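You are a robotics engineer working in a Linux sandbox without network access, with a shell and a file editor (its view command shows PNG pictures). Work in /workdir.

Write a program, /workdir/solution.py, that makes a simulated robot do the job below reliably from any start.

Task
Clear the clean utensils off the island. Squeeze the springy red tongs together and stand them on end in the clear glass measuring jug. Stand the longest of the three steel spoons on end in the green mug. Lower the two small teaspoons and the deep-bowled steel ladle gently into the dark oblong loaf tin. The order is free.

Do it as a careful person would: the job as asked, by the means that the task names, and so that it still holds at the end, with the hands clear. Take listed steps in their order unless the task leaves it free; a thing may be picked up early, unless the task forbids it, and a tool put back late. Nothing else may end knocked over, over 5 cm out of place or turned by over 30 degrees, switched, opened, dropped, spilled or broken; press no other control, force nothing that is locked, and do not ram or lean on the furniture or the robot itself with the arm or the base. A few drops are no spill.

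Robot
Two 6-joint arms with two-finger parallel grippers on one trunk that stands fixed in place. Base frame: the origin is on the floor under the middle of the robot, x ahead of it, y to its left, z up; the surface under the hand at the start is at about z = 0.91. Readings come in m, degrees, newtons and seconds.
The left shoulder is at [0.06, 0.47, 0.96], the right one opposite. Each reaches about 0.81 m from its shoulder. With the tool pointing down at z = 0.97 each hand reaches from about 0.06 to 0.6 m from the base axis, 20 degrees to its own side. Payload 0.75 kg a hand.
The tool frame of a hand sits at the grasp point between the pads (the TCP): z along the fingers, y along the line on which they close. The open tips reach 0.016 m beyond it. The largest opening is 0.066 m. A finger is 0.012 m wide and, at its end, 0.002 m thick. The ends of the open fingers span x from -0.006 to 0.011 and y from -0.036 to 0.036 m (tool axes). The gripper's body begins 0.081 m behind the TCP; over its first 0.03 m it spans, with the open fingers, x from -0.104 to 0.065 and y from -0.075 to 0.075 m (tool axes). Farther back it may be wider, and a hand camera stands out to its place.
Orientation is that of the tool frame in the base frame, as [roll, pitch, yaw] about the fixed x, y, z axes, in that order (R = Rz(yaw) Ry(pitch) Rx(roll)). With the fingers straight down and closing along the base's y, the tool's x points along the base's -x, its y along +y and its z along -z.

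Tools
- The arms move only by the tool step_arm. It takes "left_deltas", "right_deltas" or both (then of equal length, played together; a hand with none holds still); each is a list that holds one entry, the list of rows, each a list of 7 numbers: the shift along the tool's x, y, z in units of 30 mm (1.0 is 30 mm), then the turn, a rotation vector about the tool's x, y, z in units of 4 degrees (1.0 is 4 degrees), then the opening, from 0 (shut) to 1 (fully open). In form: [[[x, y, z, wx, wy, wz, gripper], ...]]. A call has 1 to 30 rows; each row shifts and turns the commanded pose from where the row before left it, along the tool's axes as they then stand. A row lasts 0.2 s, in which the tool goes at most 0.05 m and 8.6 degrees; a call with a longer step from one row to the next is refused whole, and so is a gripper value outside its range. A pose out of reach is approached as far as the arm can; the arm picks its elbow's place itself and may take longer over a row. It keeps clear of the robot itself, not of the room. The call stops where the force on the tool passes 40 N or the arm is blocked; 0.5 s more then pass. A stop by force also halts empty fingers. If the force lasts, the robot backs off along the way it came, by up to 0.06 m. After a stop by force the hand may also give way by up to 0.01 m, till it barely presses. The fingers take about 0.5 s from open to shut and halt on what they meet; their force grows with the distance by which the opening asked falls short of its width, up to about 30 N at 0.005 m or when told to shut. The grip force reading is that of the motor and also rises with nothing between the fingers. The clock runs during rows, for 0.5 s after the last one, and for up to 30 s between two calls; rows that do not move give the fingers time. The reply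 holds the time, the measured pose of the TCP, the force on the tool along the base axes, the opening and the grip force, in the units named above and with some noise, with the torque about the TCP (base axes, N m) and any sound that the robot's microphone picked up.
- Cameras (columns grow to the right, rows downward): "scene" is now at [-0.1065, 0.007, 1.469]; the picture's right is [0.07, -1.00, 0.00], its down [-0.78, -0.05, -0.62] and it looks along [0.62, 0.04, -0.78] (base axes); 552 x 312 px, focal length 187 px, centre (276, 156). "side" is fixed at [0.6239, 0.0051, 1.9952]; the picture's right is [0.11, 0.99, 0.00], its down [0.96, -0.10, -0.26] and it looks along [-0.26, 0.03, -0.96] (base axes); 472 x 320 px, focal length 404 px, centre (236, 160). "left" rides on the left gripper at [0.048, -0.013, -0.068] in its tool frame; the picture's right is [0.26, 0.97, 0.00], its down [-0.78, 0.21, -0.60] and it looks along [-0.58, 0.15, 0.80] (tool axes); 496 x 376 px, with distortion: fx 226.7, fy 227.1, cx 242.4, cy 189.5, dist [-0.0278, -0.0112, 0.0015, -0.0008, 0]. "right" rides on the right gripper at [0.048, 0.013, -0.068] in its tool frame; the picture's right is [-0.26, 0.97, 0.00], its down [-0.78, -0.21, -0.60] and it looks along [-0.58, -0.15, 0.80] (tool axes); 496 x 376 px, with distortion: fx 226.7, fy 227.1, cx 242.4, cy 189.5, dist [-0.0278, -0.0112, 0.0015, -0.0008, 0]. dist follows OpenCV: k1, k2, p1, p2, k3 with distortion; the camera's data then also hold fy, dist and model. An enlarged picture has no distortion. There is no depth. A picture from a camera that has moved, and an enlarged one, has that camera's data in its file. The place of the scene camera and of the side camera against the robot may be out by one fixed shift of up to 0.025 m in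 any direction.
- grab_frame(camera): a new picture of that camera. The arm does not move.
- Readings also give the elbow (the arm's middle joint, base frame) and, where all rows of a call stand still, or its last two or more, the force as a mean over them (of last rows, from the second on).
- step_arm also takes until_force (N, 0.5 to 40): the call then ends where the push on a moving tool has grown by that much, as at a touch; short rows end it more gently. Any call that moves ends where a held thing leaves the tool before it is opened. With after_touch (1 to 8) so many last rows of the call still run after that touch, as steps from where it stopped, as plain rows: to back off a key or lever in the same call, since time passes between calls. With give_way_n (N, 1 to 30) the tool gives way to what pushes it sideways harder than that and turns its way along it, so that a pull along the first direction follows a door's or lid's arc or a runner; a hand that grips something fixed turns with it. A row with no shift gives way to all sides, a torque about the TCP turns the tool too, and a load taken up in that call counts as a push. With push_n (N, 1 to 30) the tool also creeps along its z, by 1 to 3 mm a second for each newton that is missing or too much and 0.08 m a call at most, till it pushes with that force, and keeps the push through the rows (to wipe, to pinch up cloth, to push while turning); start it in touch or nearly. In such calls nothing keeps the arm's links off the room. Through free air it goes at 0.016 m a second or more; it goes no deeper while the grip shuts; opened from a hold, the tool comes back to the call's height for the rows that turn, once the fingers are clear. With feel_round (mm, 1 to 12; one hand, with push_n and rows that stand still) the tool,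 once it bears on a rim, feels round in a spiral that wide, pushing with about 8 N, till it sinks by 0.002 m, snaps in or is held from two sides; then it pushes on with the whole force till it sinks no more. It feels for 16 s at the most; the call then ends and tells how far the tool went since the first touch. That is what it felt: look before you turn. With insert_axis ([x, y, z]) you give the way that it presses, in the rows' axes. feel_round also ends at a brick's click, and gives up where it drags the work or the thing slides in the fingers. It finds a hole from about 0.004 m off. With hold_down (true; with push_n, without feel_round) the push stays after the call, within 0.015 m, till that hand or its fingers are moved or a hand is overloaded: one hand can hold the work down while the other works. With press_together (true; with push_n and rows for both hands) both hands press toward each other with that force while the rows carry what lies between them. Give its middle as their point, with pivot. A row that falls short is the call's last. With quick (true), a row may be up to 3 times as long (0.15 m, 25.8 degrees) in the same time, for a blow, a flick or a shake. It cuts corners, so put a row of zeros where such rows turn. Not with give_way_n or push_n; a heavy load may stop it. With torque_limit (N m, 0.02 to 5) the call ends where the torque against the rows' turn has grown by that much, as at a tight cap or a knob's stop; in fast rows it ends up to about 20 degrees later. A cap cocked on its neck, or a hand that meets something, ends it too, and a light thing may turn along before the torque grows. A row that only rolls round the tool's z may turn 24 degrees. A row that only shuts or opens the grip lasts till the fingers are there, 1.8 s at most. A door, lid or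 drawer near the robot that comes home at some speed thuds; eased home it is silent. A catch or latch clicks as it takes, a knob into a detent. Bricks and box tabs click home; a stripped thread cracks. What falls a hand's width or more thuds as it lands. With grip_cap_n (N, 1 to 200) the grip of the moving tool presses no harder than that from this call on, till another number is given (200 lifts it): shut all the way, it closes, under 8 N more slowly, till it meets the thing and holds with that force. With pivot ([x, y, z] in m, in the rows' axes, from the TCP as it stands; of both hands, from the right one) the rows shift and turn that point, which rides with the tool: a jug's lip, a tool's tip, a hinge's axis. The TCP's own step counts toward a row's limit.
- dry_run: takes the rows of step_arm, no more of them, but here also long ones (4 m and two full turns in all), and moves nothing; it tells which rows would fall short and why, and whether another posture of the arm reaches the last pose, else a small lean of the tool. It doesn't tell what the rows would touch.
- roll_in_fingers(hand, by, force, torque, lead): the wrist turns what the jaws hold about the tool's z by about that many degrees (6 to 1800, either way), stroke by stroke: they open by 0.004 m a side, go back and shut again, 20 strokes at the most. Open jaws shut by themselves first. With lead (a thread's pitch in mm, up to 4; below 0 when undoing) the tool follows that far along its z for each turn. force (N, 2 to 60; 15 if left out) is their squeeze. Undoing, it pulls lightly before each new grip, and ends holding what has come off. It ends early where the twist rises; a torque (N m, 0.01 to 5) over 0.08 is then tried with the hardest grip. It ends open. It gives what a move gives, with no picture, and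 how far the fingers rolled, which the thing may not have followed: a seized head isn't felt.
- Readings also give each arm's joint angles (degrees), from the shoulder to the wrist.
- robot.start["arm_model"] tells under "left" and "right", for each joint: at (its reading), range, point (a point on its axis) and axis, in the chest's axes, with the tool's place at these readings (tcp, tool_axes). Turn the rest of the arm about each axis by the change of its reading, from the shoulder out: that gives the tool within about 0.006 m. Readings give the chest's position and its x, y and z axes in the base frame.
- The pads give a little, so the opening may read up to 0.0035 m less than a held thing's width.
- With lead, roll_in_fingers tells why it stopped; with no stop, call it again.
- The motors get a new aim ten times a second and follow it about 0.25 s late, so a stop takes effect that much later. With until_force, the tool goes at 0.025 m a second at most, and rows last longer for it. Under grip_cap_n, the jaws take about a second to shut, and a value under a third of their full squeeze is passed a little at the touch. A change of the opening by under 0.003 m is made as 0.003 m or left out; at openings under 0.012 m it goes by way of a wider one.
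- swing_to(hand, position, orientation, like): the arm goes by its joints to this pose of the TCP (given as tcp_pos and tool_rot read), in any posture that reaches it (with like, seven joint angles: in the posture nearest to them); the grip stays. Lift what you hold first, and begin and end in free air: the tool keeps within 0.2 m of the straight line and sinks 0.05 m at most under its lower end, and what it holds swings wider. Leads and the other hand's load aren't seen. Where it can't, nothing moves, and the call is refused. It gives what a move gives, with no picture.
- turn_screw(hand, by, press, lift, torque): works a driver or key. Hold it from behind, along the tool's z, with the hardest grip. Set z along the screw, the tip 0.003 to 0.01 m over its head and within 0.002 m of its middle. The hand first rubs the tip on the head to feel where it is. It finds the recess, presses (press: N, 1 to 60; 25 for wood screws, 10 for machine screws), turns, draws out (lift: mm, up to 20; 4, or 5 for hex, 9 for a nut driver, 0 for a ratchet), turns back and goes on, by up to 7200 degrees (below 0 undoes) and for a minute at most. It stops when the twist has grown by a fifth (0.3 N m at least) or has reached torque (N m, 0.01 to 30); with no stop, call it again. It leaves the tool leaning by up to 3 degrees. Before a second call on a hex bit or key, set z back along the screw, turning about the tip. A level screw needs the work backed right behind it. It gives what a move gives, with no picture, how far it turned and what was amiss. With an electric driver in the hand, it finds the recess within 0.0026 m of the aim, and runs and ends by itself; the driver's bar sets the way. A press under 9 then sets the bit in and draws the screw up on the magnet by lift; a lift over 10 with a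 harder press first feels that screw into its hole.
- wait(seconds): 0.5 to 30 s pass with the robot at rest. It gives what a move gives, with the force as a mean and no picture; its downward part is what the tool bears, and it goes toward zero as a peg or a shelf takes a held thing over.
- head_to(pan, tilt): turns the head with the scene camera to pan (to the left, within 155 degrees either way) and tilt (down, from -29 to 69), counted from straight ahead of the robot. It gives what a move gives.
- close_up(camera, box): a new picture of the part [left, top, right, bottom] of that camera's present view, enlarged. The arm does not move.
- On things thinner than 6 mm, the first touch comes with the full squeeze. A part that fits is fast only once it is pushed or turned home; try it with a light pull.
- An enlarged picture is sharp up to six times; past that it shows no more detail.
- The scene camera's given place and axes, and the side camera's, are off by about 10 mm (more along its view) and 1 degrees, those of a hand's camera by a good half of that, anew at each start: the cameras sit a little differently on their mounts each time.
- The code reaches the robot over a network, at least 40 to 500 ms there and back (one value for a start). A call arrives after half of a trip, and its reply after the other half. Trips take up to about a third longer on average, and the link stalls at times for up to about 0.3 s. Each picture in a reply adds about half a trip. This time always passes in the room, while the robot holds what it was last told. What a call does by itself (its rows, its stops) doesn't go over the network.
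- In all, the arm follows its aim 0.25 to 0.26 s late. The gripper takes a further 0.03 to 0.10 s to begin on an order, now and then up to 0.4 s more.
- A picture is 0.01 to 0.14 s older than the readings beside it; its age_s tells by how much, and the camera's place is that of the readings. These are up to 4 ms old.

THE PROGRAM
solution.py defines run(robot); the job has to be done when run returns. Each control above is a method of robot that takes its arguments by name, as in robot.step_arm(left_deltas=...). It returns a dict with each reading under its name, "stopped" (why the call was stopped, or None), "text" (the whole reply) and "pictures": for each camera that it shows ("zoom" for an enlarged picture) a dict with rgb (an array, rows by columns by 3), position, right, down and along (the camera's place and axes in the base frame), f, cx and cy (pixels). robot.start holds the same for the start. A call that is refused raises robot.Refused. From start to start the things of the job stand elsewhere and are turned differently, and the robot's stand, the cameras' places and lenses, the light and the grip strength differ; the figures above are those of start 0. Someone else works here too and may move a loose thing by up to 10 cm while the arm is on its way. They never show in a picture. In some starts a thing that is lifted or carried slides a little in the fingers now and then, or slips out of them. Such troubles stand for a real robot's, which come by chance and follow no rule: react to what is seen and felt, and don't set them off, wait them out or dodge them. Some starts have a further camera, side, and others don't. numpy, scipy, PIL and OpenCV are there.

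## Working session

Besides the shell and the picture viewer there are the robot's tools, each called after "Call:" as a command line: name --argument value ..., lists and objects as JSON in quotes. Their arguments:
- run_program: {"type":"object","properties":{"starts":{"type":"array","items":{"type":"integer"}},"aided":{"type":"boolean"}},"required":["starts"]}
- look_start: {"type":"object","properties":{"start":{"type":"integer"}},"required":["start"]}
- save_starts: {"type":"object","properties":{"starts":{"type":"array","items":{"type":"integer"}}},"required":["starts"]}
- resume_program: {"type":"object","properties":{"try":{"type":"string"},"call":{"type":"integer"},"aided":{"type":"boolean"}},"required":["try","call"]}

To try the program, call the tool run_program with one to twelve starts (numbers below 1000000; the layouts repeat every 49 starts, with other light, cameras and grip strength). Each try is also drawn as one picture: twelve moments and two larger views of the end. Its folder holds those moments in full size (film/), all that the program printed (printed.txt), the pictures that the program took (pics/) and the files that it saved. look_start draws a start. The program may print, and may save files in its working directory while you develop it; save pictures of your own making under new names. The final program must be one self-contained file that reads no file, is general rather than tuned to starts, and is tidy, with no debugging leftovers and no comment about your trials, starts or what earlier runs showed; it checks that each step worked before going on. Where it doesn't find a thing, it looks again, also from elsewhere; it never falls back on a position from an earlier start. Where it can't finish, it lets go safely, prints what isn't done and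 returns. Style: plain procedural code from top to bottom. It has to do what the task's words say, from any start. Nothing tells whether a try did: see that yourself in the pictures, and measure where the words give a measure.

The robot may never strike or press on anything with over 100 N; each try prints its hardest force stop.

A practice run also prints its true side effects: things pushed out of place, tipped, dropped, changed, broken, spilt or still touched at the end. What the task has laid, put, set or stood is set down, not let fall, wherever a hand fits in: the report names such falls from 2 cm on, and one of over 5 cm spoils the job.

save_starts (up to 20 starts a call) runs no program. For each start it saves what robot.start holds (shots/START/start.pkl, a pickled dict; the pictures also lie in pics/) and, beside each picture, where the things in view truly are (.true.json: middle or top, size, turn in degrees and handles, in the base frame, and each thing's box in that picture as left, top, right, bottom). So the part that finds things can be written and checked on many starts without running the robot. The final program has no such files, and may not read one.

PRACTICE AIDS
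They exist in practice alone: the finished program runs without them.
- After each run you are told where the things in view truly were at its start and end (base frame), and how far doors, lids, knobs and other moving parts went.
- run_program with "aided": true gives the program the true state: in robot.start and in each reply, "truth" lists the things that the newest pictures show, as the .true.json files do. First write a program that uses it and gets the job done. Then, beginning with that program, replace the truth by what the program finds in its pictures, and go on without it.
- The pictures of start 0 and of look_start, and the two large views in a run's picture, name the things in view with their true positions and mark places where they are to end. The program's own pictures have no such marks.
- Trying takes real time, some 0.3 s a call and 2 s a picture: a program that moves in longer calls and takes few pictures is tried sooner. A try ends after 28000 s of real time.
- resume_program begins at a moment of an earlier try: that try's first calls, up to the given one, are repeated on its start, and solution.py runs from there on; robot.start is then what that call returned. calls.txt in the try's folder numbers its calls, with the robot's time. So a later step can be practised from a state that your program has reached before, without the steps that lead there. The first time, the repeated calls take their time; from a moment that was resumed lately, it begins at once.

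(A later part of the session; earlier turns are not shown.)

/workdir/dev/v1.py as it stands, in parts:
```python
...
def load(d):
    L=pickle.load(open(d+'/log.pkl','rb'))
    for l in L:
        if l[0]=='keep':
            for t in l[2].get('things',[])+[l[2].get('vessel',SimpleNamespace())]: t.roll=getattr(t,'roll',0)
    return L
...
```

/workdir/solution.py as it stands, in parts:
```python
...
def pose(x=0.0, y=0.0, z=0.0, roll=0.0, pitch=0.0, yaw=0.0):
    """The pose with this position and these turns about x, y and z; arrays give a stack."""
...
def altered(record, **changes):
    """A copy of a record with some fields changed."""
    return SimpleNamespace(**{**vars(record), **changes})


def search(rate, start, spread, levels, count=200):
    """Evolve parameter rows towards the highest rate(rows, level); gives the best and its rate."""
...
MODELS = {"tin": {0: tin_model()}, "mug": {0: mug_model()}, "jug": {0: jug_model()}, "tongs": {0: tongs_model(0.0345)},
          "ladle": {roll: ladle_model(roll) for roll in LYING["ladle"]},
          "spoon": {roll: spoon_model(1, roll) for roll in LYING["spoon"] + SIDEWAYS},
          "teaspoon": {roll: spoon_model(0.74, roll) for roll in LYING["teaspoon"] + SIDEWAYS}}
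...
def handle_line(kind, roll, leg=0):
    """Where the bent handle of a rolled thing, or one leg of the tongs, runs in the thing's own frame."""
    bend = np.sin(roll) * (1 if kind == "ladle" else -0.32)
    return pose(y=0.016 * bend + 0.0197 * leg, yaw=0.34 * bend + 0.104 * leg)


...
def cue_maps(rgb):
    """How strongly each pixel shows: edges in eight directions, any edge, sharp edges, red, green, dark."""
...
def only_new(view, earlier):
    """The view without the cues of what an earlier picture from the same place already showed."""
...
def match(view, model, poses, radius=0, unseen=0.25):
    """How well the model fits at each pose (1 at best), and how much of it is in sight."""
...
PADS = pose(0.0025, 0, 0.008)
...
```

```bash
cd /workdir && export OMP_NUM_THREADS=1 && cat src/p2.py && ls dev
```

```text
# ---------------------------------------------------------------- models of the things
# A model has a row for each point: position, tangent, cue and weight (below 0: the cue should be
# absent). The origin is on the table under the thing's middle; x points to the bowl or the tips.

EDGE, BUSY, SHARP, RED, GREEN, DARK = -1, 8, 9, 10, 11, 12
FULL_CUE = 200


def part(points, cue, weight):
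    """Model rows for a run of points that share a cue and a weight."""
    points = np.asarray(points, float)
    tangents = np.gradient(points, axis=0) if len(points) > 1 else np.ones((1, 3))
    return np.c_[points, tangents, np.full(len(points), cue), np.full(len(points), weight / len(points))]


def line(x, y, z):
    return np.stack(np.broadcast_arrays(x, y, z), -1).astype(float)


def arc(long, wide, z, count, half_angle=None, x=0.0):
    """Points on a level ellipse, up to half_angle degrees either side of the x axis."""
    half = radians(half_angle or 180 - 180 / count)
    angles = np.linspace(-half, half, count)
    return line(x + long * np.cos(angles), wide * np.sin(angles), z)


def rolled(roll, height, slope):
    """A turn about a line that rises along x."""
    axis = pose(z=height, pitch=-slope)
    return axis @ pose(roll=roll) @ inv(axis)


def strip(middle, half, roll, weight):
    """A flat handle: two edges with a clear table beside them."""
    return [piece for side in (-1, 1) for piece in (
        part(middle + side * line(0, half * np.cos(roll), half * np.sin(roll)), EDGE, weight / 2),
        part(middle + side * line(0, half + 0.01, 0), SHARP, -weight / 2))]


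def spoon_model(size, roll):
    """The long spoon has size 1; the teaspoons are smaller copies of it."""
    def placed(points):
        return size * carried(rolled(roll, 0.0085, 0.07), points)

    x = np.linspace(-0.088, 0.027, 10)
    half = np.interp(x, [-0.07, -0.026, 0.027], [0.0057, 0.0036, 0.0023])
    z = np.interp(x, [-0.07, -0.026, 0, 0.027], [0.0018, 0.0095, 0.0142, 0.0177])
    return np.vstack(strip(placed(line(x, 0, z)), half * size, roll, 0.42) + [
        part(placed(line(-0.0945, [-0.002, 0.002], 0.003)), EDGE, 0.1),
        part(placed(line([-0.106, -0.114], 0, 0.003)), SHARP, -0.15),
        part(placed(arc(0.031, 0.0195, 0.013, 16, 150, 0.0635)), EDGE, 0.48),
        part(placed(arc(0.043, 0.033, 0.011, 10, 140, 0.0635)), SHARP, -0.2)])


def ladle_model(roll):
    """The ladle lies on its hook and on the edge of its bowl, and can roll about the two."""
    turn = lifted(rolled(roll, 0.025, 0.1), -0.005 * abs(np.sin(roll)))
    x = np.linspace(-0.08, 0.05, 12)
    half = np.interp(x, [-0.08, -0.03, 0.02], [0.0081, 0.0055, 0.0046])
    z = np.interp(x, [-0.08, -0.02, 0.02, 0.05], [0.031, 0.0147, 0.0048, 0.0012])
    return np.vstack(strip(carried(turn, line(x, 0, z)), half, roll, 0.42) + [
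        part(carried(turn @ pose(-0.087, 0, 0.0165, roll=pi / 2), arc(0.0125, 0.0125, 0, 10)), BUSY, 0.14),
        part(line(-0.116, [-0.01, 0.01], 0.018), SHARP, -0.1),
        part(carried(turn @ pose(0.07, 0, 0.032, pitch=radians(-71)), arc(0.028, 0.028, 0, 14, 150)), EDGE, 0.36),
        part(carried(turn, line(0.085, [0, 0.012, -0.012, 0], [0.03, 0.035, 0.035, 0.045])), BUSY, 0.08),
        part(arc(0.05, 0.05, 0.025, 7, 90, 0.075), SHARP, -0.2)])


def tongs_model(gape):
    """Red grips and tips with bare steel between them; gape is half the distance of the tips."""
    pieces = [part([[-0.125, 0, 0.028], [-0.14, 0, 0.015]], RED, 0.08)]
    for side in (-1, 1):
        for x, beside, weight in ((np.linspace(-0.099, 0.037, 16), 0, 0.27), (np.linspace(0.09, 0.135, 8), 0, 0.19),
                                  (np.array([0.044, 0.046, 0.081, 0.083, 0.142, 0.146]), 0, -0.14),
                                  (np.linspace(-0.1, 0.13, 6), 0.028, -0.1)):
            y = side * (np.interp(x, [-0.127, 0.142], [0.0065, gape]) + beside)
            across, up = np.resize([[-2, -7], [2, 7], [2, -7], [-2, 7]], (len(x), 2)).T / 1000
            pieces.append(part(line(x, y + across, 0.015 + up), RED, weight))
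    return np.vstack(pieces)


def oblong(long, wide, z, count):
    """Points along the four sides of a level rectangle with these half widths."""
    along = np.linspace(-0.85, 0.85, count)
    return [edge for side in (-1, 1) for edge in (line(long * along, side * wide, z),
                                                  line(side * long, wide * along, z))]


def tin_model():
    return np.vstack([part(edge, cue, weight)
                      for grow, cue, weight in ((0, EDGE, 0.15), (-0.006, DARK, 0.1), (0.007, DARK, -0.08))
                      for edge in oblong(0.125 + grow, 0.065 + grow, 0.07, 6)])


def flanks(foot, top, low, high, weight):
    """The outline of something round, whose model is always turned to face the camera."""
    return [part(line(0, side * np.linspace(foot, top, 6), np.linspace(low, high, 6)), EDGE, weight / 2)
            for side in (-1, 1)]


def mug_model():
    return np.vstack(flanks(0.0378, 0.039, 0.012, 0.085, 0.16) + [
        part(arc(0.038, 0.038, 0.0955, 16), EDGE, 0.3),
        part(arc(0.036, 0.036, 0.001, 7, 70), EDGE, 0.12),
        part(np.vstack([arc(0.039, 0.039, z, 5, 55) for z in (0.012, 0.05, 0.086)]), GREEN, 0.42),
        part(np.vstack([arc(0.02, 0.02, 0.095, 5), arc(0.05, 0.05, 0, 5, 70)]), GREEN, -0.3)])


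def jug_model():
    return np.vstack(flanks(0.0405, 0.0525, 0.012, 0.105, 0.26) + [
        part(arc(0.054, 0.054, 0.119, 24), EDGE, 0.38),
        part(arc(0.0385, 0.0385, 0.002, 20), EDGE, 0.36),
        part(np.vstack([arc(0.02, 0.02, 0.007, 6), arc(0.053, 0.053, 0, 6, 70)]), BUSY, -0.3)])


# The rolls about its length at which a thing can lie, and a model for each roll that it can have.
SIDEWAYS = (-1.45, 1.45)
LYING = {"ladle": (0, -0.7, 0.7) + SIDEWAYS, "spoon": (0, pi), "teaspoon": (0, pi)}
MODELS = {"tin": {0: tin_model()}, "mug": {0: mug_model()}, "jug": {0: jug_model()}, "tongs": {0: tongs_model(0.0345)},
          "ladle": {roll: ladle_model(roll) for roll in LYING["ladle"]},
          "spoon": {roll: spoon_model(1, roll) for roll in LYING["spoon"] + SIDEWAYS},
          "teaspoon": {roll: spoon_model(0.74, roll) for roll in LYING["teaspoon"] + SIDEWAYS}}
HANDLES = {"mug": carried(pose(z=0.047, roll=pi / 2), arc(0.032, 0.029, 0, 12, 80, 0.04)),
           "jug": between(np.array([[0.052, 0, 0.104], [0.094, 0, 0.102], [0.09, 0, 0.032]]), np.linspace(0, 2, 13))}
SPOUT = between(np.array([[-0.047, -0.028, 0.118], [-0.069, 0, 0.114], [-0.047, 0.028, 0.118]]), np.linspace(0, 2, 10))
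# The clear handle shows best at its root and its end; across from it the spout breaks the rim's circle.
HANDLE_MARKS = {"mug": part(HANDLES["mug"], GREEN, 1), "jug": np.vstack([
    part(line(np.linspace(0.056, 0.075, 6), 0, 0.095), EDGE, 1), part(arc(0.004, 0.004, 0.032, 6, x=0.085), BUSY, 1),
    part(SPOUT, EDGE, 1), part(arc(-0.054, 0.054, 0.119, 5, 14), EDGE, -1)])}
ROUND = ("mug", "jug")
VESSELS = ("tin",) + ROUND
STEEL = ("ladle", "spoon", "teaspoon")


def new_thing(kind, frame, roll=0):
    return SimpleNamespace(kind=kind, pose=frame, roll=roll, placed=False, score=0.0, votes=0.0)


def model_of(thing):
    return MODELS[thing.kind][thing.roll]


def body_points(model):
    return model[model[:, 7] > 0, :3]


def handle_line(kind, roll, leg=0):
    """Where the bent handle of a rolled thing, or one leg of the tongs, runs in the thing's own frame."""
    bend = np.sin(roll) * (1 if kind == "ladle" else -0.32)
    return pose(y=0.016 * bend + 0.0197 * leg, yaw=0.34 * bend + 0.104 * leg)


def handle_of(thing, leg=0):
    return thing.pose @ handle_line(thing.kind, thing.roll, leg)


# ---------------------------------------------------------------- pictures

def given_camera(picture):
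    """The camera's pose as the robot reports it."""
    frame = np.eye(4)
    axes = np.array([picture["right"], picture["down"], picture["along"]], float).T
    frame[:3, :3] = Rotation.from_matrix(axes).as_matrix()
    frame[:3, 3] = picture["position"]
    return frame


def cue_maps(rgb):
    """How strongly each pixel shows: edges in eight directions, any edge, sharp edges, red, green, dark."""
    smooth = cv2.GaussianBlur(rgb.astype(np.float32), (0, 0), 0.9)
    grey = smooth.mean(2)
    light = 8 * (cv2.dilate(grey, np.ones((7, 7))) + 12)
    across, down = cv2.Sobel(grey, cv2.CV_32F, 1, 0) / light, cv2.Sobel(grey, cv2.CV_32F, 0, 1) / light
    slope, direction = np.hypot(across, down), np.arctan2(down, across) + pi / 2
    busy = 1.2 * over(slope, 0.008) / (over(slope, 0.008) + 0.025)
    ridge = busy * (slope / (cv2.dilate(slope, np.ones((3, 3))) + 1e-6)) ** 1.5
    edges = [ridge * np.square(np.square(np.cos(direction - k * pi / 8))) for k in range(8)]
    (red, green, blue), brightest = np.moveaxis(smooth, 2, 0), smooth.max(2)
    others = [(busy - 0.5) / 0.45,
              ((red - np.maximum(green, blue)) / (red + 10) - 0.25) / 0.2 * ((green - blue) / (red + 10) < 0.15),
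              ((green - np.maximum(red, blue)) / (green + 10) - 0.1) / 0.15,
              (0.55 - brightest / np.percentile(brightest, 85)) / 0.15]
    return np.array([np.rint(FULL_CUE * cue) for cue in edges + [busy] + list(np.clip(others, 0, 1))], np.uint8)


def make_view(picture, camera):
    """A picture without distortion, with its camera's pose in the map and the pixels that count."""
    rgb, focal = picture["rgb"], picture["f"]
    if picture.get("dist") is not None:
        lens = np.array([[focal, 0, picture["cx"] - 0.5], [0, picture["fy"], picture["cy"] - 0.5], [0, 0, 1]])
        plain = lens.copy()
        plain[1, 1] = focal
        rgb = cv2.undistort(rgb, lens, np.array(picture["dist"], float), None, plain)
    seen = np.zeros(rgb.shape[:2], np.float32)
    seen[3:-3, 3:-3] = 1
    return SimpleNamespace(rgb=rgb, camera=camera, focal=focal, centre=np.array([picture["cx"], picture["cy"]]),
                           seen=seen, cues=cue_maps(rgb), widened={})


def only_new(view, earlier):
    """The view without the cues of what an earlier picture from the same place already showed."""
    now, then = (cv2.GaussianBlur(each.rgb.astype(np.float32), (0, 0), 1.0) + 10 for each in (view, earlier))
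    size = now.shape[1::-1]
    drift = cv2.phaseCorrelate(then.mean(2), now.mean(2), cv2.createHanningWindow(size, cv2.CV_32F))[0]
    then = cv2.warpAffine(then, np.c_[np.eye(2), drift], size, borderMode=cv2.BORDER_REPLICATE)
    then *= np.median(now / then, (0, 1))
    excess = np.maximum(now - cv2.dilate(then, None), cv2.erode(then, None) - now).max(2)
    change = np.clip(10 * excess / (np.maximum(now, then).max(2) + 20) - 0.5, 0, 1)
    return altered(view, cues=np.rint(view.cues * cv2.dilate(change, None)).astype(np.uint8), widened={})


def pixels_of(view, points):
    local = carried(inv(view.camera), points)
    return np.clip(view.centre + view.focal * local[..., :2] / np.maximum(local[..., 2:], 1e-3), -5000, 5000)


def widened(view, radius):
    """The cue maps, spread so that a model some pixels off still meets them."""
    if radius not in view.widened:
        disc = cv2.getStructuringElement(cv2.MORPH_ELLIPSE, (2 * radius + 1,) * 2)
        view.widened[radius] = np.array([
            cv2.GaussianBlur(cue if index in (BUSY, SHARP) else cv2.dilate(cue, disc), (0, 0), 0.6 + 0.5 * radius)
            for index, cue in enumerate(view.cues)])
    return view.widened[radius]


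def match(view, model, poses, radius=0, unseen=0.25):
    """How well the model fits at each pose (1 at best), and how much of it is in sight."""
    if poses.ndim == 3 and len(poses) > 500:
        return np.hstack([match(view, model, poses[first:first + 500], radius, unseen)
                          for first in range(0, len(poses), 500)])
    frames = (inv(view.camera) @ poses).astype(np.float32)
    model = model.astype(np.float32)
    points = carried(frames, model[:, :3])
    tangents = model[:, 3:6] @ np.swapaxes(frames[..., :3, :3], -1, -2)
    depth = np.maximum(points[..., 2], 1e-3)
    x, y = points[..., 0] / depth, points[..., 1] / depth
    direction = np.arctan2(tangents[..., 1] - y * tangents[..., 2], tangents[..., 0] - x * tangents[..., 2])
    cue = np.where(model[:, 6] == EDGE, np.rint(direction * (8 / pi)).astype(int) & 7, model[:, 6].astype(int))
    column = np.clip(x * view.focal + view.centre[0], 0, view.seen.shape[1] - 1).astype(int)
    row = np.clip(y * view.focal + view.centre[1], 0, view.seen.shape[0] - 1).astype(int)
    seen, wanted = view.seen[row, column], np.maximum(model[:, 7], 0)
    score = (widened(view, radius)[cue, row, column] * seen) @ model[:, 7] / FULL_CUE
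    return score + unseen * (1 - seen) @ wanted, seen @ wanted


def facing(view, kind, frame):
    """The pose at which a thing's model is seen: round vessels are turned to the camera."""
    if kind not in ROUND:
        return frame
    x, y, z = np.moveaxis(place_of(frame), -1, 0)
    return pose(x, y, z, yaw=np.arctan2(view.camera[1, 3] - y, view.camera[0, 3] - x))


def outline(view, thing):
    points = body_points(model_of(thing))
    if thing.kind == "tin":
        points = np.vstack([points] + oblong(0.125, 0.065, 0.07, 2) + oblong(0.112, 0.05, 0, 2))
    return carried(facing(view, thing.kind, thing.pose), points)


def patch(view, points):
    """The convex patch of the picture that these points cover."""
    return cv2.fillConvexPoly(np.zeros_like(view.seen), cv2.convexHull(pixels_of(view, points).astype(np.int32)), 1)


def without(view, *clouds):
    """The view with the patches of these point clouds left out of all fits."""
    covered = np.max([np.zeros_like(view.seen)] + [patch(view, points) for points in clouds], 0)
    return altered(view, seen=view.seen * (1 - cv2.dilate(covered, np.ones((5, 5)))))


def without_things(view, things):
    """The view with these things left out of all fits."""
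    clouds = [outline(view, thing) for thing in things if thing.kind in VESSELS]
    for thing in things:
        if thing.kind not in VESSELS:
            x = np.tile(body_points(model_of(thing))[:, 0], 2)
            points = np.vstack([outline(view, thing) + [0, 0, z] for z in (-0.005, 0.005)])
            clouds += [points[(x >= start) & (x <= start + 0.055)] for start in np.sort(x)[::8]]
    return without(view, *clouds)


def fit_lying(view, guess, spread, height_spread=0.0, least=0.8, keep_roll=False):
    """The thing near this guess that fits the view best; its height can be left free too.
    Its score is the match of what is in sight, of which at least the given share counts."""
    reach = view.focal * spread / norm(place_of(guess.pose) - place_of(view.camera))
    levels = [min(radius, int(reach * 0.7) + 1) for radius in (6, 6, 3, 3, 1, 1, 1, 1, 0, 0)]
    rolls, fits = LYING.get(guess.kind, [0]), []
    for roll in [guess.roll] if keep_roll and guess.roll in rolls else rolls:
        model, start = MODELS[guess.kind][roll], handle_of(guess) @ inv(handle_line(guess.kind, roll))
        ray = place_of(inv(start) @ view.camera)

        def poses(rows):
            x, y, yaw, z = np.moveaxis(rows, -1, 0)
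            return start @ pose(x + z * ray[0] / ray[2], y + z * ray[1] / ray[2], z, yaw=yaw)

        def rate(rows, radius):
            return match(view, model, facing(view, guess.kind, poses(rows)), radius)[0]

        wider = spread + 0.004 * (roll != guess.roll)
        best = search(rate, np.zeros(4), [wider, wider, wider * 9, height_spread], levels, 300)[0]
        fits.append((rate(best, 1) - 0.05 * (roll != 0), new_thing(guess.kind, poses(best), roll)))
    fit = max(fits, key=lambda entry: entry[0])[1]
    score, in_sight = match(view, model_of(fit), facing(view, fit.kind, fit.pose), 1, 0)
    return altered(fit, score=score / max(in_sight, least))


def identify(view, guess, keep_roll):
    """Fit a thing that isn't mapped yet. To pass for steel it also needs the end of a handle,
    a bowl that glints, and table of one colour all round."""
    fit = fit_lying(view, guess, 0.004, keep_roll=keep_roll)
    if fit.kind not in STEEL:
        return fit
    model = model_of(fit)
    points = body_points(model)
    end = match(view, part(points[points[:, 0] < 0.8 * points[:, 0].min()], BUSY, 1), fit.pose, 0, 0.6)[0]
    bowl = patch(view, carried(fit.pose, points[points[:, 0] > 0.55 * points[:, 0].max()]))
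    grey, glint = view.rgb.min(2), 0.7
    if (bowl * view.seen).sum() > 0.6 * bowl.sum() + 10:
        table = np.percentile(grey[cv2.dilate(bowl, np.ones((25, 25))) > bowl], 80) + 1
        dull, bright = np.percentile(grey[bowl * view.seen > 0], [10, 99]) / table
        glint = np.clip(min(bright - 1, 0.75 - dull) / 0.25, 0, 1)
    pixels = pixels_of(view, carried(fit.pose, model[model[:, 7] < 0, :3]))
    columns, rows = np.clip(pixels, 0, np.array(grey.shape[::-1]) - 1).astype(int).T
    red, _, blue = cv2.blur(view.rgb, (5, 5))[rows, columns][view.seen[rows, columns] > 0].T + 5.0
    tints = np.ptp(np.percentile(np.log(red / blue), [20, 80])) if len(red) else 0
    fit.score *= min(0.3 + end / 0.7, 1) * (0.6 + 0.4 * glint) * np.clip(1.3 - 1.5 * tints, 0.6, 1)
    return altered(fit, score=fit.score - 0.04 * (fit.roll != 0))


def wrong_size(view, fit):
    """Whether a spoon of the other size, with its bowl in the same place, fits better."""
    if fit.kind not in ("spoon", "teaspoon"):
        return False
    kind, offset = ("teaspoon", 0.0165) if fit.kind == "spoon" else ("spoon", -0.0165)
    return identify(view, new_thing(kind, fit.pose @ pose(offset), fit.roll), True).score > fit.score


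def candidates(view, kind, count, keep_roll=True):
    """The likeliest things of a kind anywhere within reach in this view."""
    step, side = (0.01, 0.45) if kind == "tin" else (0.005, 0.57)
    x, y = np.mgrid[0.15:0.8:step, -side:side:step].reshape(2, -1)
    point, cue = {"tin": ([0, 0, 0.07], DARK), "mug": ([0, 0, 0.03], GREEN), "tongs": ([0, 0, 0.015], RED),
                  "jug": ([0, 0.054, 0.118], BUSY)}.get(kind, ([0, 0, 0.01], BUSY))
    likely = match(view, part([point], cue, 1), pose(x, y, TABLE), 6 if kind == "tongs" else 1, 0)[0]
    spots = np.c_[x, y][likely > (0.03 if kind == "jug" else 0.3)]
    if not len(spots):
        return []
    yaws = np.arange(0, {"tin": pi, "mug": 0.01, "jug": 0.01}.get(kind, 2 * pi), radians(6))
    upright = facing(view, kind, pose(*spots.T, TABLE))
    scores = np.array([match(view, MODELS[kind][0], upright @ pose(yaw=yaw), 2)[0] for yaw in yaws])
    found = []
    for _ in range(count):
        turn, spot = np.unravel_index(scores.argmax(), scores.shape)
        found.append(identify(view, new_thing(kind, upright[spot] @ pose(yaw=yaws[turn])), keep_roll))
        scores[np.ix_(np.cos(yaws - yaws[turn]) > 0.8, norm(spots - spots[spot], axis=1) < 0.03)] = -9
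    return found


def turn_to_handle(view, vessel):
    """Turn a round vessel's pose so that its x axis points to the handle, by all views of it so far."""
    frames = pose(*place_of(vessel.pose), yaw=np.arange(0, 2 * pi, 0.05))
    view = without_things(view, [vessel]) if vessel.kind == "mug" else view
    vessel.votes += match(view, HANDLE_MARKS[vessel.kind], frames, 1)[0]
    vessel.pose = frames[vessel.votes.argmax()]


ab.py
au.py
build.sh
c60.py
c60b.py
c66.py
c67.py
c75.py
c84.py
cam006.pkl
cand.py
cand2.py
cand3.py
cand4.py
cand5.py
candF.pkl
cand_0.pkl
cand_1.pkl
chg.py
cz.pkl
cz.py
db.py
ds.py
ed.py
exp2.py
exp3.py
fake.py
fv.py
geo.pkl
geo.py
geo2.py
gs.py
hm.py
hv.py
iv.py
jd.py
je.py
jf.py
jg.py
jh.py
jm.py
jug.pkl
kin.py
lad.py
lag.py
lint.py
lit.py
lk.py
lk2.py
lo.py
lv.py
lv2.py
lw.py
m.png
m1.png
mg.py
mo.py
mont.py
mv.py
pc.py
pl.py
reg.pkl
reg0.png
reg1.png
reg13.png
reg16.png
reg2.png
reg20.png
reg25.png
reg2_0.pkl
reg2_1.pkl
reg33.png
reg41.png
reg43.png
reg6.png
reg7.png
res.py
rim.py
roll.py
sg.py
sl.py
sl2.py
sm.sh
t1.py
t2.py
t3.py
t4.py
t5.py
t6.py
t7.py
t8.py
t9.py
tab.py
tab2.py
tg.py
to.py
tr.py
truecam.py
tt.py
v1.py
v10.py
v2.py
v3.py
v4.py
v5.py
v6.py
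v7.py
v8.py
v9.py
vis0.py
wrap.py
```

```bash
cd /workdir && export OMP_NUM_THREADS=1 && python - <<'E'
import pickle,numpy as np
L=[l for l in pickle.load(open('runs/025_start119/log.pkl','rb')) if l[0]!='keep']
last=None
for i,(n,kw,r) in enumerate(L):
    for t in r.get('truth',[]):
        if t['name']=='sauce ladle':
            s={k:v for k,v in t.items() if k not in('name','box','boxes')}
            if str(s)!=last: print(i+1,n,s)
            last=str(s)
E
```

```text
1 start {'centre': [0.521, -0.358, 0.94], 'size': [0.201, 0.056, 0.059], 'yaw': 72.0, 'tilt': 0, 'foot_top_z': [0.91, 0.969], 'handles': [[0.508, -0.394, 0.929]]}
130 step_arm {'centre': [0.553, -0.406, 0.937], 'size': [0.201, 0.056, 0.059], 'yaw': 61.0, 'tilt': 38, 'foot_top_z': [0.896, 0.978], 'handles': [[0.54, -0.443, 0.927]]}
131 grab_frame {'centre': [0.55, -0.405, 0.936], 'size': [0.201, 0.056, 0.059], 'yaw': 61.0, 'tilt': 46, 'foot_top_z': [0.894, 0.978], 'handles': [[0.538, -0.442, 0.927]]}
132 step_arm {'centre': [0.546, -0.403, 0.935], 'size': [0.201, 0.056, 0.059], 'yaw': 61.0, 'tilt': 56, 'foot_top_z': [0.893, 0.977], 'handles': [[0.535, -0.441, 0.927]]}
153 step_arm {'centre': [0.542, -0.403, 0.932], 'size': [0.201, 0.056, 0.059], 'yaw': 67.0, 'tilt': 88, 'foot_top_z': [0.893, 0.97], 'handles': [[0.537, -0.442, 0.926]]}
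155 step_arm {'centre': [0.548, -0.403, 0.935], 'size': [0.201, 0.056, 0.059], 'yaw': 60.0, 'tilt': 54, 'foot_top_z': [0.893, 0.977], 'handles': [[0.536, -0.44, 0.927]]}
156 step_arm {'centre': [0.546, -0.402, 0.935], 'size': [0.201, 0.056, 0.059], 'yaw': 59.0, 'tilt': 56, 'foot_top_z': [0.893, 0.977], 'handles': [[0.533, -0.439, 0.927]]}
254 step_arm {'centre': [0.544, -0.403, 0.933], 'size': [0.201, 0.056, 0.059], 'yaw': 65.0, 'tilt': 87, 'foot_top_z': [0.893, 0.972], 'handles': [[0.538, -0.442, 0.927]]}
255 step_arm {'centre': [0.548, -0.398, 1.027], 'size': [0.201, 0.056, 0.059], 'yaw': 65.0, 'tilt': 82, 'foot_top_z': [0.962, 1.093], 'handles': [[0.542, -0.436, 1.038]]}
256 step_arm {'centre': [0.557, -0.439, 0.936], 'size': [0.201, 0.056, 0.059], 'yaw': 67.0, 'tilt': 49, 'foot_top_z': [0.894, 0.978], 'handles': [[0.549, -0.478, 0.927]]}
257 step_arm {'centre': [0.562, -0.441, 0.937], 'size': [0.201, 0.056, 0.059], 'yaw': 67.0, 'tilt': 40, 'foot_top_z': [0.895, 0.978], 'handles': [[0.552, -0.479, 0.927]]}
292 step_arm {'centre': [0.552, -0.437, 0.935], 'size': [0.201, 0.056, 0.059], 'yaw': 68.0, 'tilt': 61, 'foot_top_z': [0.892, 0.977], 'handles': [[0.546, -0.475, 0.927]]}
293 step_arm {'centre': [0.549, -0.437, 1.034], 'size': [0.201, 0.056, 0.059], 'yaw': 69.0, 'tilt': 85, 'foot_top_z': [0.998, 1.07], 'handles': [[0.546, -0.477, 1.03]]}
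296 step_arm {'centre': [0.291, -0.186, 1.026], 'size': [0.201, 0.056, 0.059], 'yaw': 83.0, 'tilt': 91, 'foot_top_z': [0.987, 1.065], 'handles': [[0.297, -0.225, 1.021]]}
297 close_up {'centre': [0.291, -0.186, 1.026], 'size': [0.201, 0.056, 0.059], 'yaw': 83.0, 'tilt': 91, 'foot_top_z': [0.987, 1.064], 'handles': [[0.297, -0.225, 1.021]]}
299 step_arm {'centre': [0.291, -0.183, 1.024], 'size': [0.201, 0.056, 0.059], 'yaw': 84.0, 'tilt': 91, 'foot_top_z': [0.986, 1.061], 'handles': [[0.298, -0.222, 1.019]]}
300 step_arm {'centre': [0.293, -0.181, 0.977], 'size': [0.201, 0.056, 0.059], 'yaw': 83.0, 'tilt': 91, 'foot_top_z': [0.939, 1.014], 'handles': [[0.299, -0.221, 0.972]]}
301 step_arm {'centre': [0.291, -0.183, 0.946], 'size': [0.201, 0.056, 0.059], 'yaw': 83.0, 'tilt': 91, 'foot_top_z': [0.908, 0.984], 'handles': [[0.298, -0.222, 0.942]]}
302 step_arm {'centre': [0.29, -0.182, 0.94], 'size': [0.201, 0.056, 0.059], 'yaw': 84.0, 'tilt': 93, 'foot_top_z': [0.902, 0.978], 'handles': [[0.297, -0.222, 0.936]]}
303 step_arm {'centre': [0.291, -0.182, 0.939], 'size': [0.201, 0.056, 0.059], 'yaw': 84.0, 'tilt': 92, 'foot_top_z': [0.9, 0.978], 'handles': [[0.298, -0.221, 0.934]]}
305 step_arm {'centre': [0.293, -0.181, 0.936], 'size': [0.201, 0.056, 0.059], 'yaw': 88.0, 'tilt': 86, 'foot_top_z': [0.897, 0.975], 'handles': [[0.302, -0.219, 0.93]]}
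```

```bash
cd /workdir && export OMP_NUM_THREADS=1 && python - <<'E'
import pickle,numpy as np
L=[l for l in pickle.load(open('runs/025_start119/log.pkl','rb')) if l[0]!='keep']
for i in list(range(150,157))+list(range(251,258))+list(range(290,297)):
    n,kw,r=L[i-1]
    t=[t for t in r.get('truth',[]) if t['name']=='sauce ladle']
    print(i,n,r.get('right_tcp_pos'),r.get('right_tool_rot'),r.get('right_width'),r.get('right_grip_force'),r.get('right_wrist_force'),t and (t[0]['handles'],t[0]['tilt']),r.get('stopped'))
print(L[152][2]['text']); print(L[254][2]['text'])
E
grep -h -E "^[0-9]+ shut" runs/0{1,2}*/notes.txt | awk '$3<0.004{print $3}' | sort | uniq -c; grep -E "aren't holding" runs/0{1,2}*/notes.txt
```

```text
150 step_arm [0.5557, -0.4183, 0.9273] [177.6, 5.1, -122.8] 0.0386 0.0 [-2.5, -1.2, 8.3] ([[0.535, -0.441, 0.927]], 56) None
151 step_arm [0.5559, -0.4184, 0.9272] [177.6, 5.2, -122.8] 0.0383 0.0 [8.8, -0.9, 16.2] ([[0.535, -0.441, 0.927]], 56) None
152 step_arm [0.5559, -0.4184, 0.9272] [177.6, 5.2, -122.9] 0.0386 0.0 [-6.1, -0.6, 7.3] ([[0.535, -0.441, 0.927]], 56) None
153 step_arm [0.5563, -0.4184, 0.9273] [177.8, 5.2, -122.9] 0.0 30.0 [1.4, -0.4, 6.9] ([[0.537, -0.442, 0.926]], 88) None
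154 step_arm [0.5564, -0.4184, 0.9273] [177.8, 5.2, -122.9] 0.0 29.8 [0.3, -0.7, 7.5] ([[0.537, -0.442, 0.926]], 88) None
155 step_arm [0.5554, -0.4172, 0.9272] [177.4, 5.2, -123.0] 0.0135 0.1 [5.4, 0.2, 11.4] ([[0.536, -0.44, 0.927]], 54) None
156 step_arm [0.5541, -0.4197, 1.035] [177.6, 4.6, -122.2] 0.014 0.1 [-26.0, -1.5, -11.8] ([[0.533, -0.439, 0.927]], 56) None
251 step_arm [0.5456, -0.4318, 0.9275] [177.3, 6.1, -125.2] 0.0375 0.0 [6.0, 1.0, 7.9] ([[0.533, -0.439, 0.927]], 56) None
252 step_arm [0.5461, -0.4321, 0.9272] [177.5, 6.1, -125.3] 0.0367 0.0 [6.8, 0.4, 18.1] ([[0.533, -0.439, 0.927]], 56) None
253 step_arm [0.546, -0.4321, 0.9273] [177.5, 6.1, -125.3] 0.0367 0.1 [-6.0, -0.4, 8.6] ([[0.533, -0.439, 0.927]], 56) None
254 step_arm [0.5473, -0.4333, 0.9274] [177.8, 6.1, -125.3] 0.0008 33.4 [-8.7, -1.2, 5.4] ([[0.538, -0.442, 0.927]], 87) None
255 step_arm [0.5472, -0.4331, 1.0329] [177.2, 5.6, -124.8] 0.0003 33.1 [-25.2, -0.4, -11.7] ([[0.542, -0.436, 1.038]], 82) None
256 step_arm [0.5473, -0.4332, 1.0332] [177.2, 5.6, -124.8] 0.0143 0.0 [-16.7, -0.5, -6.9] ([[0.549, -0.478, 0.927]], 49) None
257 step_arm [0.3, -0.4375, 1.2339] [171.6, 29.9, -110.1] 0.0659 0.1 [12.1, -1.7, 12.2] ([[0.552, -0.479, 0.927]], 40) None
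290 step_arm [0.5733, -0.4395, 0.927] [178.5, 5.6, -121.0] 0.0383 1.2 [18.3, 0.0, 19.6] ([[0.552, -0.479, 0.927]], 40) None
291 step_arm [0.5732, -0.4395, 0.927] [178.5, 5.6, -121.0] 0.0381 0.4 [2.8, 0.2, 10.3] ([[0.552, -0.479, 0.927]], 40) None
292 step_arm [0.5717, -0.439, 0.928] [178.0, 5.5, -121.3] 0.0057 32.8 [-11.1, -0.4, 7.2] ([[0.546, -0.475, 0.927]], 61) None
293 step_arm [0.5715, -0.4406, 1.0351] [177.7, 4.3, -120.3] 0.0019 33.2 [-31.3, -0.5, -14.0] ([[0.546, -0.477, 1.03]], 85) None
294 close_up None None None None None ([[0.546, -0.477, 1.03]], 85) None
295 close_up None None None None None ([[0.546, -0.477, 1.03]], 85) None
296 step_arm [0.3111, -0.1844, 1.029] [-178.5, 6.6, -107.2] 0.0019 32.6 [14.5, 12.9, 4.5] ([[0.297, -0.225, 1.021]], 91) None
time_s: 234.0
left_tcp_pos: [0.3116, 0.4378, 1.2376]
left_tool_rot: [-176.2, 49.5, 97.8]
left_wrist_force: [-1.2, -1.6, 0.8]
left_mean force: [-1.28, -1.84, 0.2]
left_wrist_torque: [0.04, 0.07, 0.06]
left_width: 0.0659
left_grip_force: 0.0
left_joint angles: [-26.1, -13.2, 0.0, 83.4, 54.0, 120.2, -85.8]
left_elbow: [0.0509, 0.4649, 1.2659]
right_tcp_pos: [0.5563, -0.4184, 0.9273]
right_tool_rot: [177.8, 5.2, -122.9]
right_wrist_force: [1.4, -0.4, 6.9]
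right_mean force: [-1.66, -1.08, 6.31]
right_wrist_torque: [-0.15, 0.18, 0.01]
right_width: 0.0
right_grip_force: 30.0
right_joint angles: [3.7, 29.9, 0.0, 72.5, 5.6, 76.4, -54.8]
right_elbow: [0.261, -0.457, 1.19]
right joints allow a turn about the tool's z of: [230.0, -120.0]
chest position: [-0.0, 0.0002, 0.9599]
chest axes: [[1.0, 0.0, 0.0001], [0.0, 1.0, -0.0001], [-0.0001, 0.0001, 1.0]]
head pan, tilt: [0.1, 45.1]
time_s: 374.7
left_tcp_pos: [0.3146, 0.4395, 1.2354]
left_tool_rot: [-176.9, 49.7, 96.7]
left_wrist_force: [0.1, -0.8, 1.3]
left_wrist_torque: [0.05, 0.14, -0.05]
left_width: 0.0659
left_grip_force: 0.0
left_joint angles: [-26.2, -12.6, 0.0, 83.4, 53.8, 120.0, -86.9]
left_elbow: [0.0531, 0.4669, 1.2661]
right_tcp_pos: [0.5472, -0.4331, 1.0329]
right_tool_rot: [177.2, 5.6, -124.8]
right_wrist_force: [-25.2, -0.4, -11.7]
right_wrist_torque: [0.06, -0.36, -0.01]
right_width: 0.0003
right_grip_force: 33.1
right_joint angles: [1.8, 26.2, 0.0, 58.4, 6.1, 94.3, -53.0]
right_elbow: [0.2459, -0.4641, 1.2031]
right joints allow a turn about the tool's z of: [220.0, -120.0]
chest position: [-0.0, 0.0001, 0.9599]
chest axes: [[1.0, 0.0, 0.0], [0.0, 1.0, 0.0], [0.0, 0.0, 1.0]]
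head pan, tilt: [0.1, 45.1]
      1 0.0
      1 0.0008
      1 0.0016
      2 0.0018
      1 0.0031
      5 0.0032
      1 0.0033
      2 0.0034
      1 0.0035
runs/025_start119/notes.txt:153 TROUBLE the fingers aren't holding the ladle
runs/025_start119/notes.txt:255 TROUBLE the fingers aren't holding the ladle
```

```bash
cd /workdir && export OMP_NUM_THREADS=1 && cat > dev/nul.py <<'E'
import pickle,sys,numpy as np, importlib.util
spec=importlib.util.spec_from_file_location('S','/workdir/solution.py'); S=importlib.util.module_from_spec(spec); spec.loader.exec_module(S)
from types import SimpleNamespace as N
from numpy.linalg import inv
def full(v): return S.altered(v,cues=S.cue_maps(v.rgb),widened={})
for d in sys.argv[1:]:
    A=pickle.load(open(d+'/log.pkl','rb'))
    out=[]
    for l in A:
        if l[0]=='keep' and l[1]=='held' and l[2]['kind']!='tongs':
            k=l[2]; ch=[S.only_new(full(v),b) for v,b in zip(k['views'],k['before'])]
            model=S.MODELS[k['kind']][k['roll']]; model=model[(model[:,7]>0)|(abs(model[:,1])<0.012)]
            res=[]
            for turn in (0,1.57):
                tool=k['tool']@S.pose(yaw=turn); handle=k['fit']@S.handle_line(k['kind'],k['roll'])
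                def grips(rows):
                    slide,aside,o,swing,skew=np.moveaxis(rows,-1,0)
                    return S.PADS@S.pose(0,aside,o,pitch=swing)@S.pose(yaw=skew)@inv(S.PADS)@handle@S.pose(slide)@inv(S.handle_line(k['kind'],k['roll']))
                def rate(rows,radius):
                    doubt=abs(rows)@[2.5,0,0,0.15,0.7]+2200*(rows[:,1:3]**2).sum(-1)
                    return sum(S.match(v,model,tool@grips(rows),radius)[0] for v in ch)-doubt
                starts=[(s,0,0,w,0) for s in(-0.02,0,0.025,0.05) for w in np.linspace(-1.2,1.2,9)]
                res.append(S.search(rate,starts,[0.015,0.003,0.003,0.3,0.05],[6]*5+[3]*7,300)[1])
            out.append('%s %.2f/%.2f'%(k['kind'][:3],*res))
    print(d[5:],'  '.join(out),flush=True)
E
(python dev/nul.py runs/025_* runs/020_* > /tmp/n1.txt &  python dev/nul.py runs/022_* runs/021_* > /tmp/n2.txt; wait); cat /tmp/n1.txt /tmp/n2.txt
python - <<'E'
import pickle,glob
for d in sorted(glob.glob('/workdir/runs/0[12]*')):
    try: L=[l for l in pickle.load(open(d+'/log.pkl','rb')) if l[0]!='keep']
    except Exception: continue
    for i,(n,kw,r) in enumerate(L):
        if r.get('stopped') and 'left the tool' in r['stopped']:
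            h='left' if 'left_deltas' in kw else 'right'
            print(d[-13:],i+1,r[h+'_width'],r[h+'_grip_force'],r[h+'_tcp_pos'])
E
```

```text
025_start117 tea 1.47/0.70  tea 0.81/0.40  tea 1.29/0.60  tea 1.09/0.45  lad 1.13/0.46  lad 1.06/0.34  spo 1.22/0.57  spo 1.29/0.55
025_start118 tea 1.42/0.58  tea 1.12/0.47  tea 1.22/0.52  tea 1.21/0.58  lad 1.27/0.66  lad 0.88/0.41  spo 1.35/0.50  spo 1.16/0.54
025_start119 tea 1.20/0.36  tea 1.15/0.44  tea 1.15/0.67  tea 1.09/0.58  spo 1.14/0.38  spo 1.02/0.58  lad 1.26/0.42  lad 1.16/0.30
025_start120 tea 1.10/0.53  tea 1.25/0.49  tea 1.32/0.54  tea 1.08/0.49  lad 1.18/0.30  lad 1.01/0.39  spo 1.19/0.48  spo 1.24/0.51
025_start133 tea 1.33/0.54  tea 1.21/0.47  tea 1.01/0.63  tea 1.07/0.36  lad 1.24/0.60  lad 1.11/0.41  spo 1.10/0.52  spo 1.30/0.56
025_start144 tea 1.21/0.44  tea 1.26/0.39  tea 1.29/0.63  tea 0.89/0.51  lad 1.13/0.42  lad 1.11/0.35  spo 1.02/0.46  spo 1.29/0.60
020_start87 tea 1.20/0.52  tea 0.88/0.36  tea 1.21/0.52  tea 1.16/0.38  lad 1.18/0.47  lad 1.04/0.34  spo 1.24/0.56  spo 1.18/0.52
020_start91 tea 0.96/0.39  tea 0.96/0.34  tea 1.22/0.60  tea 0.91/0.46  lad 0.89/0.38  lad 1.06/0.33  spo 1.25/0.26  spo 1.16/0.50  spo 1.33/0.58
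020_start93 tea 1.11/0.63  tea 1.15/0.50  tea 0.78/0.39  tea 1.12/0.51  tea 1.38/0.67  tea 0.86/0.33  lad 1.02/0.52  lad 1.09/0.35  spo 1.43/0.67  spo 1.13/0.51
020_start94 tea 1.20/0.58  tea 1.23/0.53  tea 1.28/0.61  tea 1.10/0.36  lad 1.15/0.66  lad 1.22/0.39  spo 1.37/0.63  spo 1.11/0.64
020_start95 tea 1.22/0.44  tea 1.10/0.44  tea 1.31/0.48  tea 1.20/0.41  lad 1.06/0.45  lad 1.02/0.36  spo 1.03/0.49  spo 1.25/0.70
020_start96 tea 1.44/0.67  tea 1.19/0.35  tea 1.14/0.59  tea 1.13/0.34  lad 1.23/0.59  lad 1.08/0.39  spo 1.34/0.61  spo 1.11/0.52
022_start105 tea 1.04/0.31  tea 1.00/0.39  tea 1.42/0.52  tea 1.24/0.43  lad 1.13/0.42  lad 1.14/0.39  spo 1.29/0.44  spo 1.18/0.54
022_start106 tea 1.38/0.60  tea 0.81/0.41  tea 1.18/0.40  tea 1.03/0.46  lad 1.26/0.51  lad 1.08/0.36  spo 1.29/0.67  spo 1.23/0.53
022_start107 tea 1.00/0.40  tea 1.14/0.35  tea 1.19/0.53  tea 1.04/0.34  lad 1.03/0.46  lad 0.94/0.39  spo 1.42/0.59  spo 1.13/0.48
022_start108 tea 0.90/0.47  tea 1.15/0.32  tea 1.21/0.56  tea 1.09/0.29  lad 1.17/0.44  lad 1.04/0.34  spo 1.39/0.56  spo 1.18/0.53
022_start109 tea 1.10/0.52  tea 1.12/0.49  tea 0.95/0.32  tea 1.23/0.49  lad 0.96/0.46  lad 1.00/0.39  spo 1.42/0.66  spo 1.26/0.57
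022_start110 tea 1.25/0.44  tea 1.19/0.48  tea 1.03/0.58  tea 1.21/0.53  tea 1.22/0.55  lad 1.11/0.50  lad 0.97/0.46  spo 1.44/0.73  spo 1.12/0.49
021_start100 tea 1.22/0.39  tea 1.07/0.42  tea 0.97/0.43  tea 0.88/0.50  lad 0.97/0.48  lad 1.01/0.47  spo 1.42/0.53  spo 1.08/0.51
021_start101 tea 1.18/0.39  tea 1.11/0.39  tea 1.11/0.57  tea 1.17/0.53  lad 1.20/0.52  lad 1.06/0.37  spo 1.00/0.45  spo 1.34/0.67
021_start102 tea 1.29/0.52  tea 1.02/0.33  tea 1.34/0.42  tea 1.23/0.43  lad 1.15/0.45  lad 1.08/0.38  spo 1.17/0.55  spo 1.31/0.62
021_start103 tea 1.03/0.46  tea 1.17/0.49  tea 1.29/0.36  tea 1.18/0.41  tea 1.24/0.66  tea 1.12/0.38  lad 1.05/0.43  lad 1.05/0.54  spo 1.40/0.53  spo 1.12/0.50
021_start104 tea 0.85/0.46  tea 0.92/0.60  tea 0.92/0.37  tea 1.15/0.36  lad 1.26/0.55  lad 1.05/0.37  spo 1.30/0.53  spo 1.25/0.65
021_start97 tea 1.03/0.56  tea 0.79/0.51  tea 1.02/0.54  tea 0.98/0.47  lad 1.13/0.37  lad 1.05/0.36  spo 1.40/0.51  spo 1.15/0.52
s/010_start20 151 0.0083 6.3 [0.305, -0.1086, 0.9291]
s/010_start20 152 0.0043 5.6 [0.3074, -0.1103, 0.9876]
s/010_start43 64 0.0 26.0 [0.5219, 0.3426, 1.0185]
s/010_start43 124 0.0 25.8 [0.5391, 0.3437, 1.0206]
s/011_start54 102 0.0 15.5 [0.264, 0.162, 1.0086]
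s/011_start67 209 0.0006 0.1 [0.5356, 0.2552, 1.086]
s/012_start53 120 0.0 15.6 [0.4291, 0.1154, 1.007]
s/012_start67 103 0.0 24.0 [0.5251, 0.1198, 1.0271]
s/012_start67 188 0.0058 5.0 [0.2997, -0.0378, 0.9288]
s/015_start75 165 0.0 18.9 [0.2348, 0.2153, 1.0351]
s/015_start79 124 0.0 25.9 [0.3095, -0.1367, 0.9427]
s/016_start83 147 0.0 8.6 [0.2949, -0.0996, 0.9525]
s/016_start84 104 0.0 21.0 [0.5104, 0.2348, 1.033]
s/018_start83 8 0.0 8.5 [0.516, -0.299, 0.9459]
s/019_start84 1 0.066 0.1 [0.3125, -0.4375, 1.2232]
s/020_start91 80 0.0 23.8 [0.5649, 0.2265, 1.0027]
s/020_start91 219 0.0 22.9 [0.4106, 0.1133, 1.0038]
/024_start111 65 0.0 25.9 [0.4788, 0.2698, 0.9918]
/024_start111 196 0.0 25.7 [0.5052, 0.142, 1.002]
```

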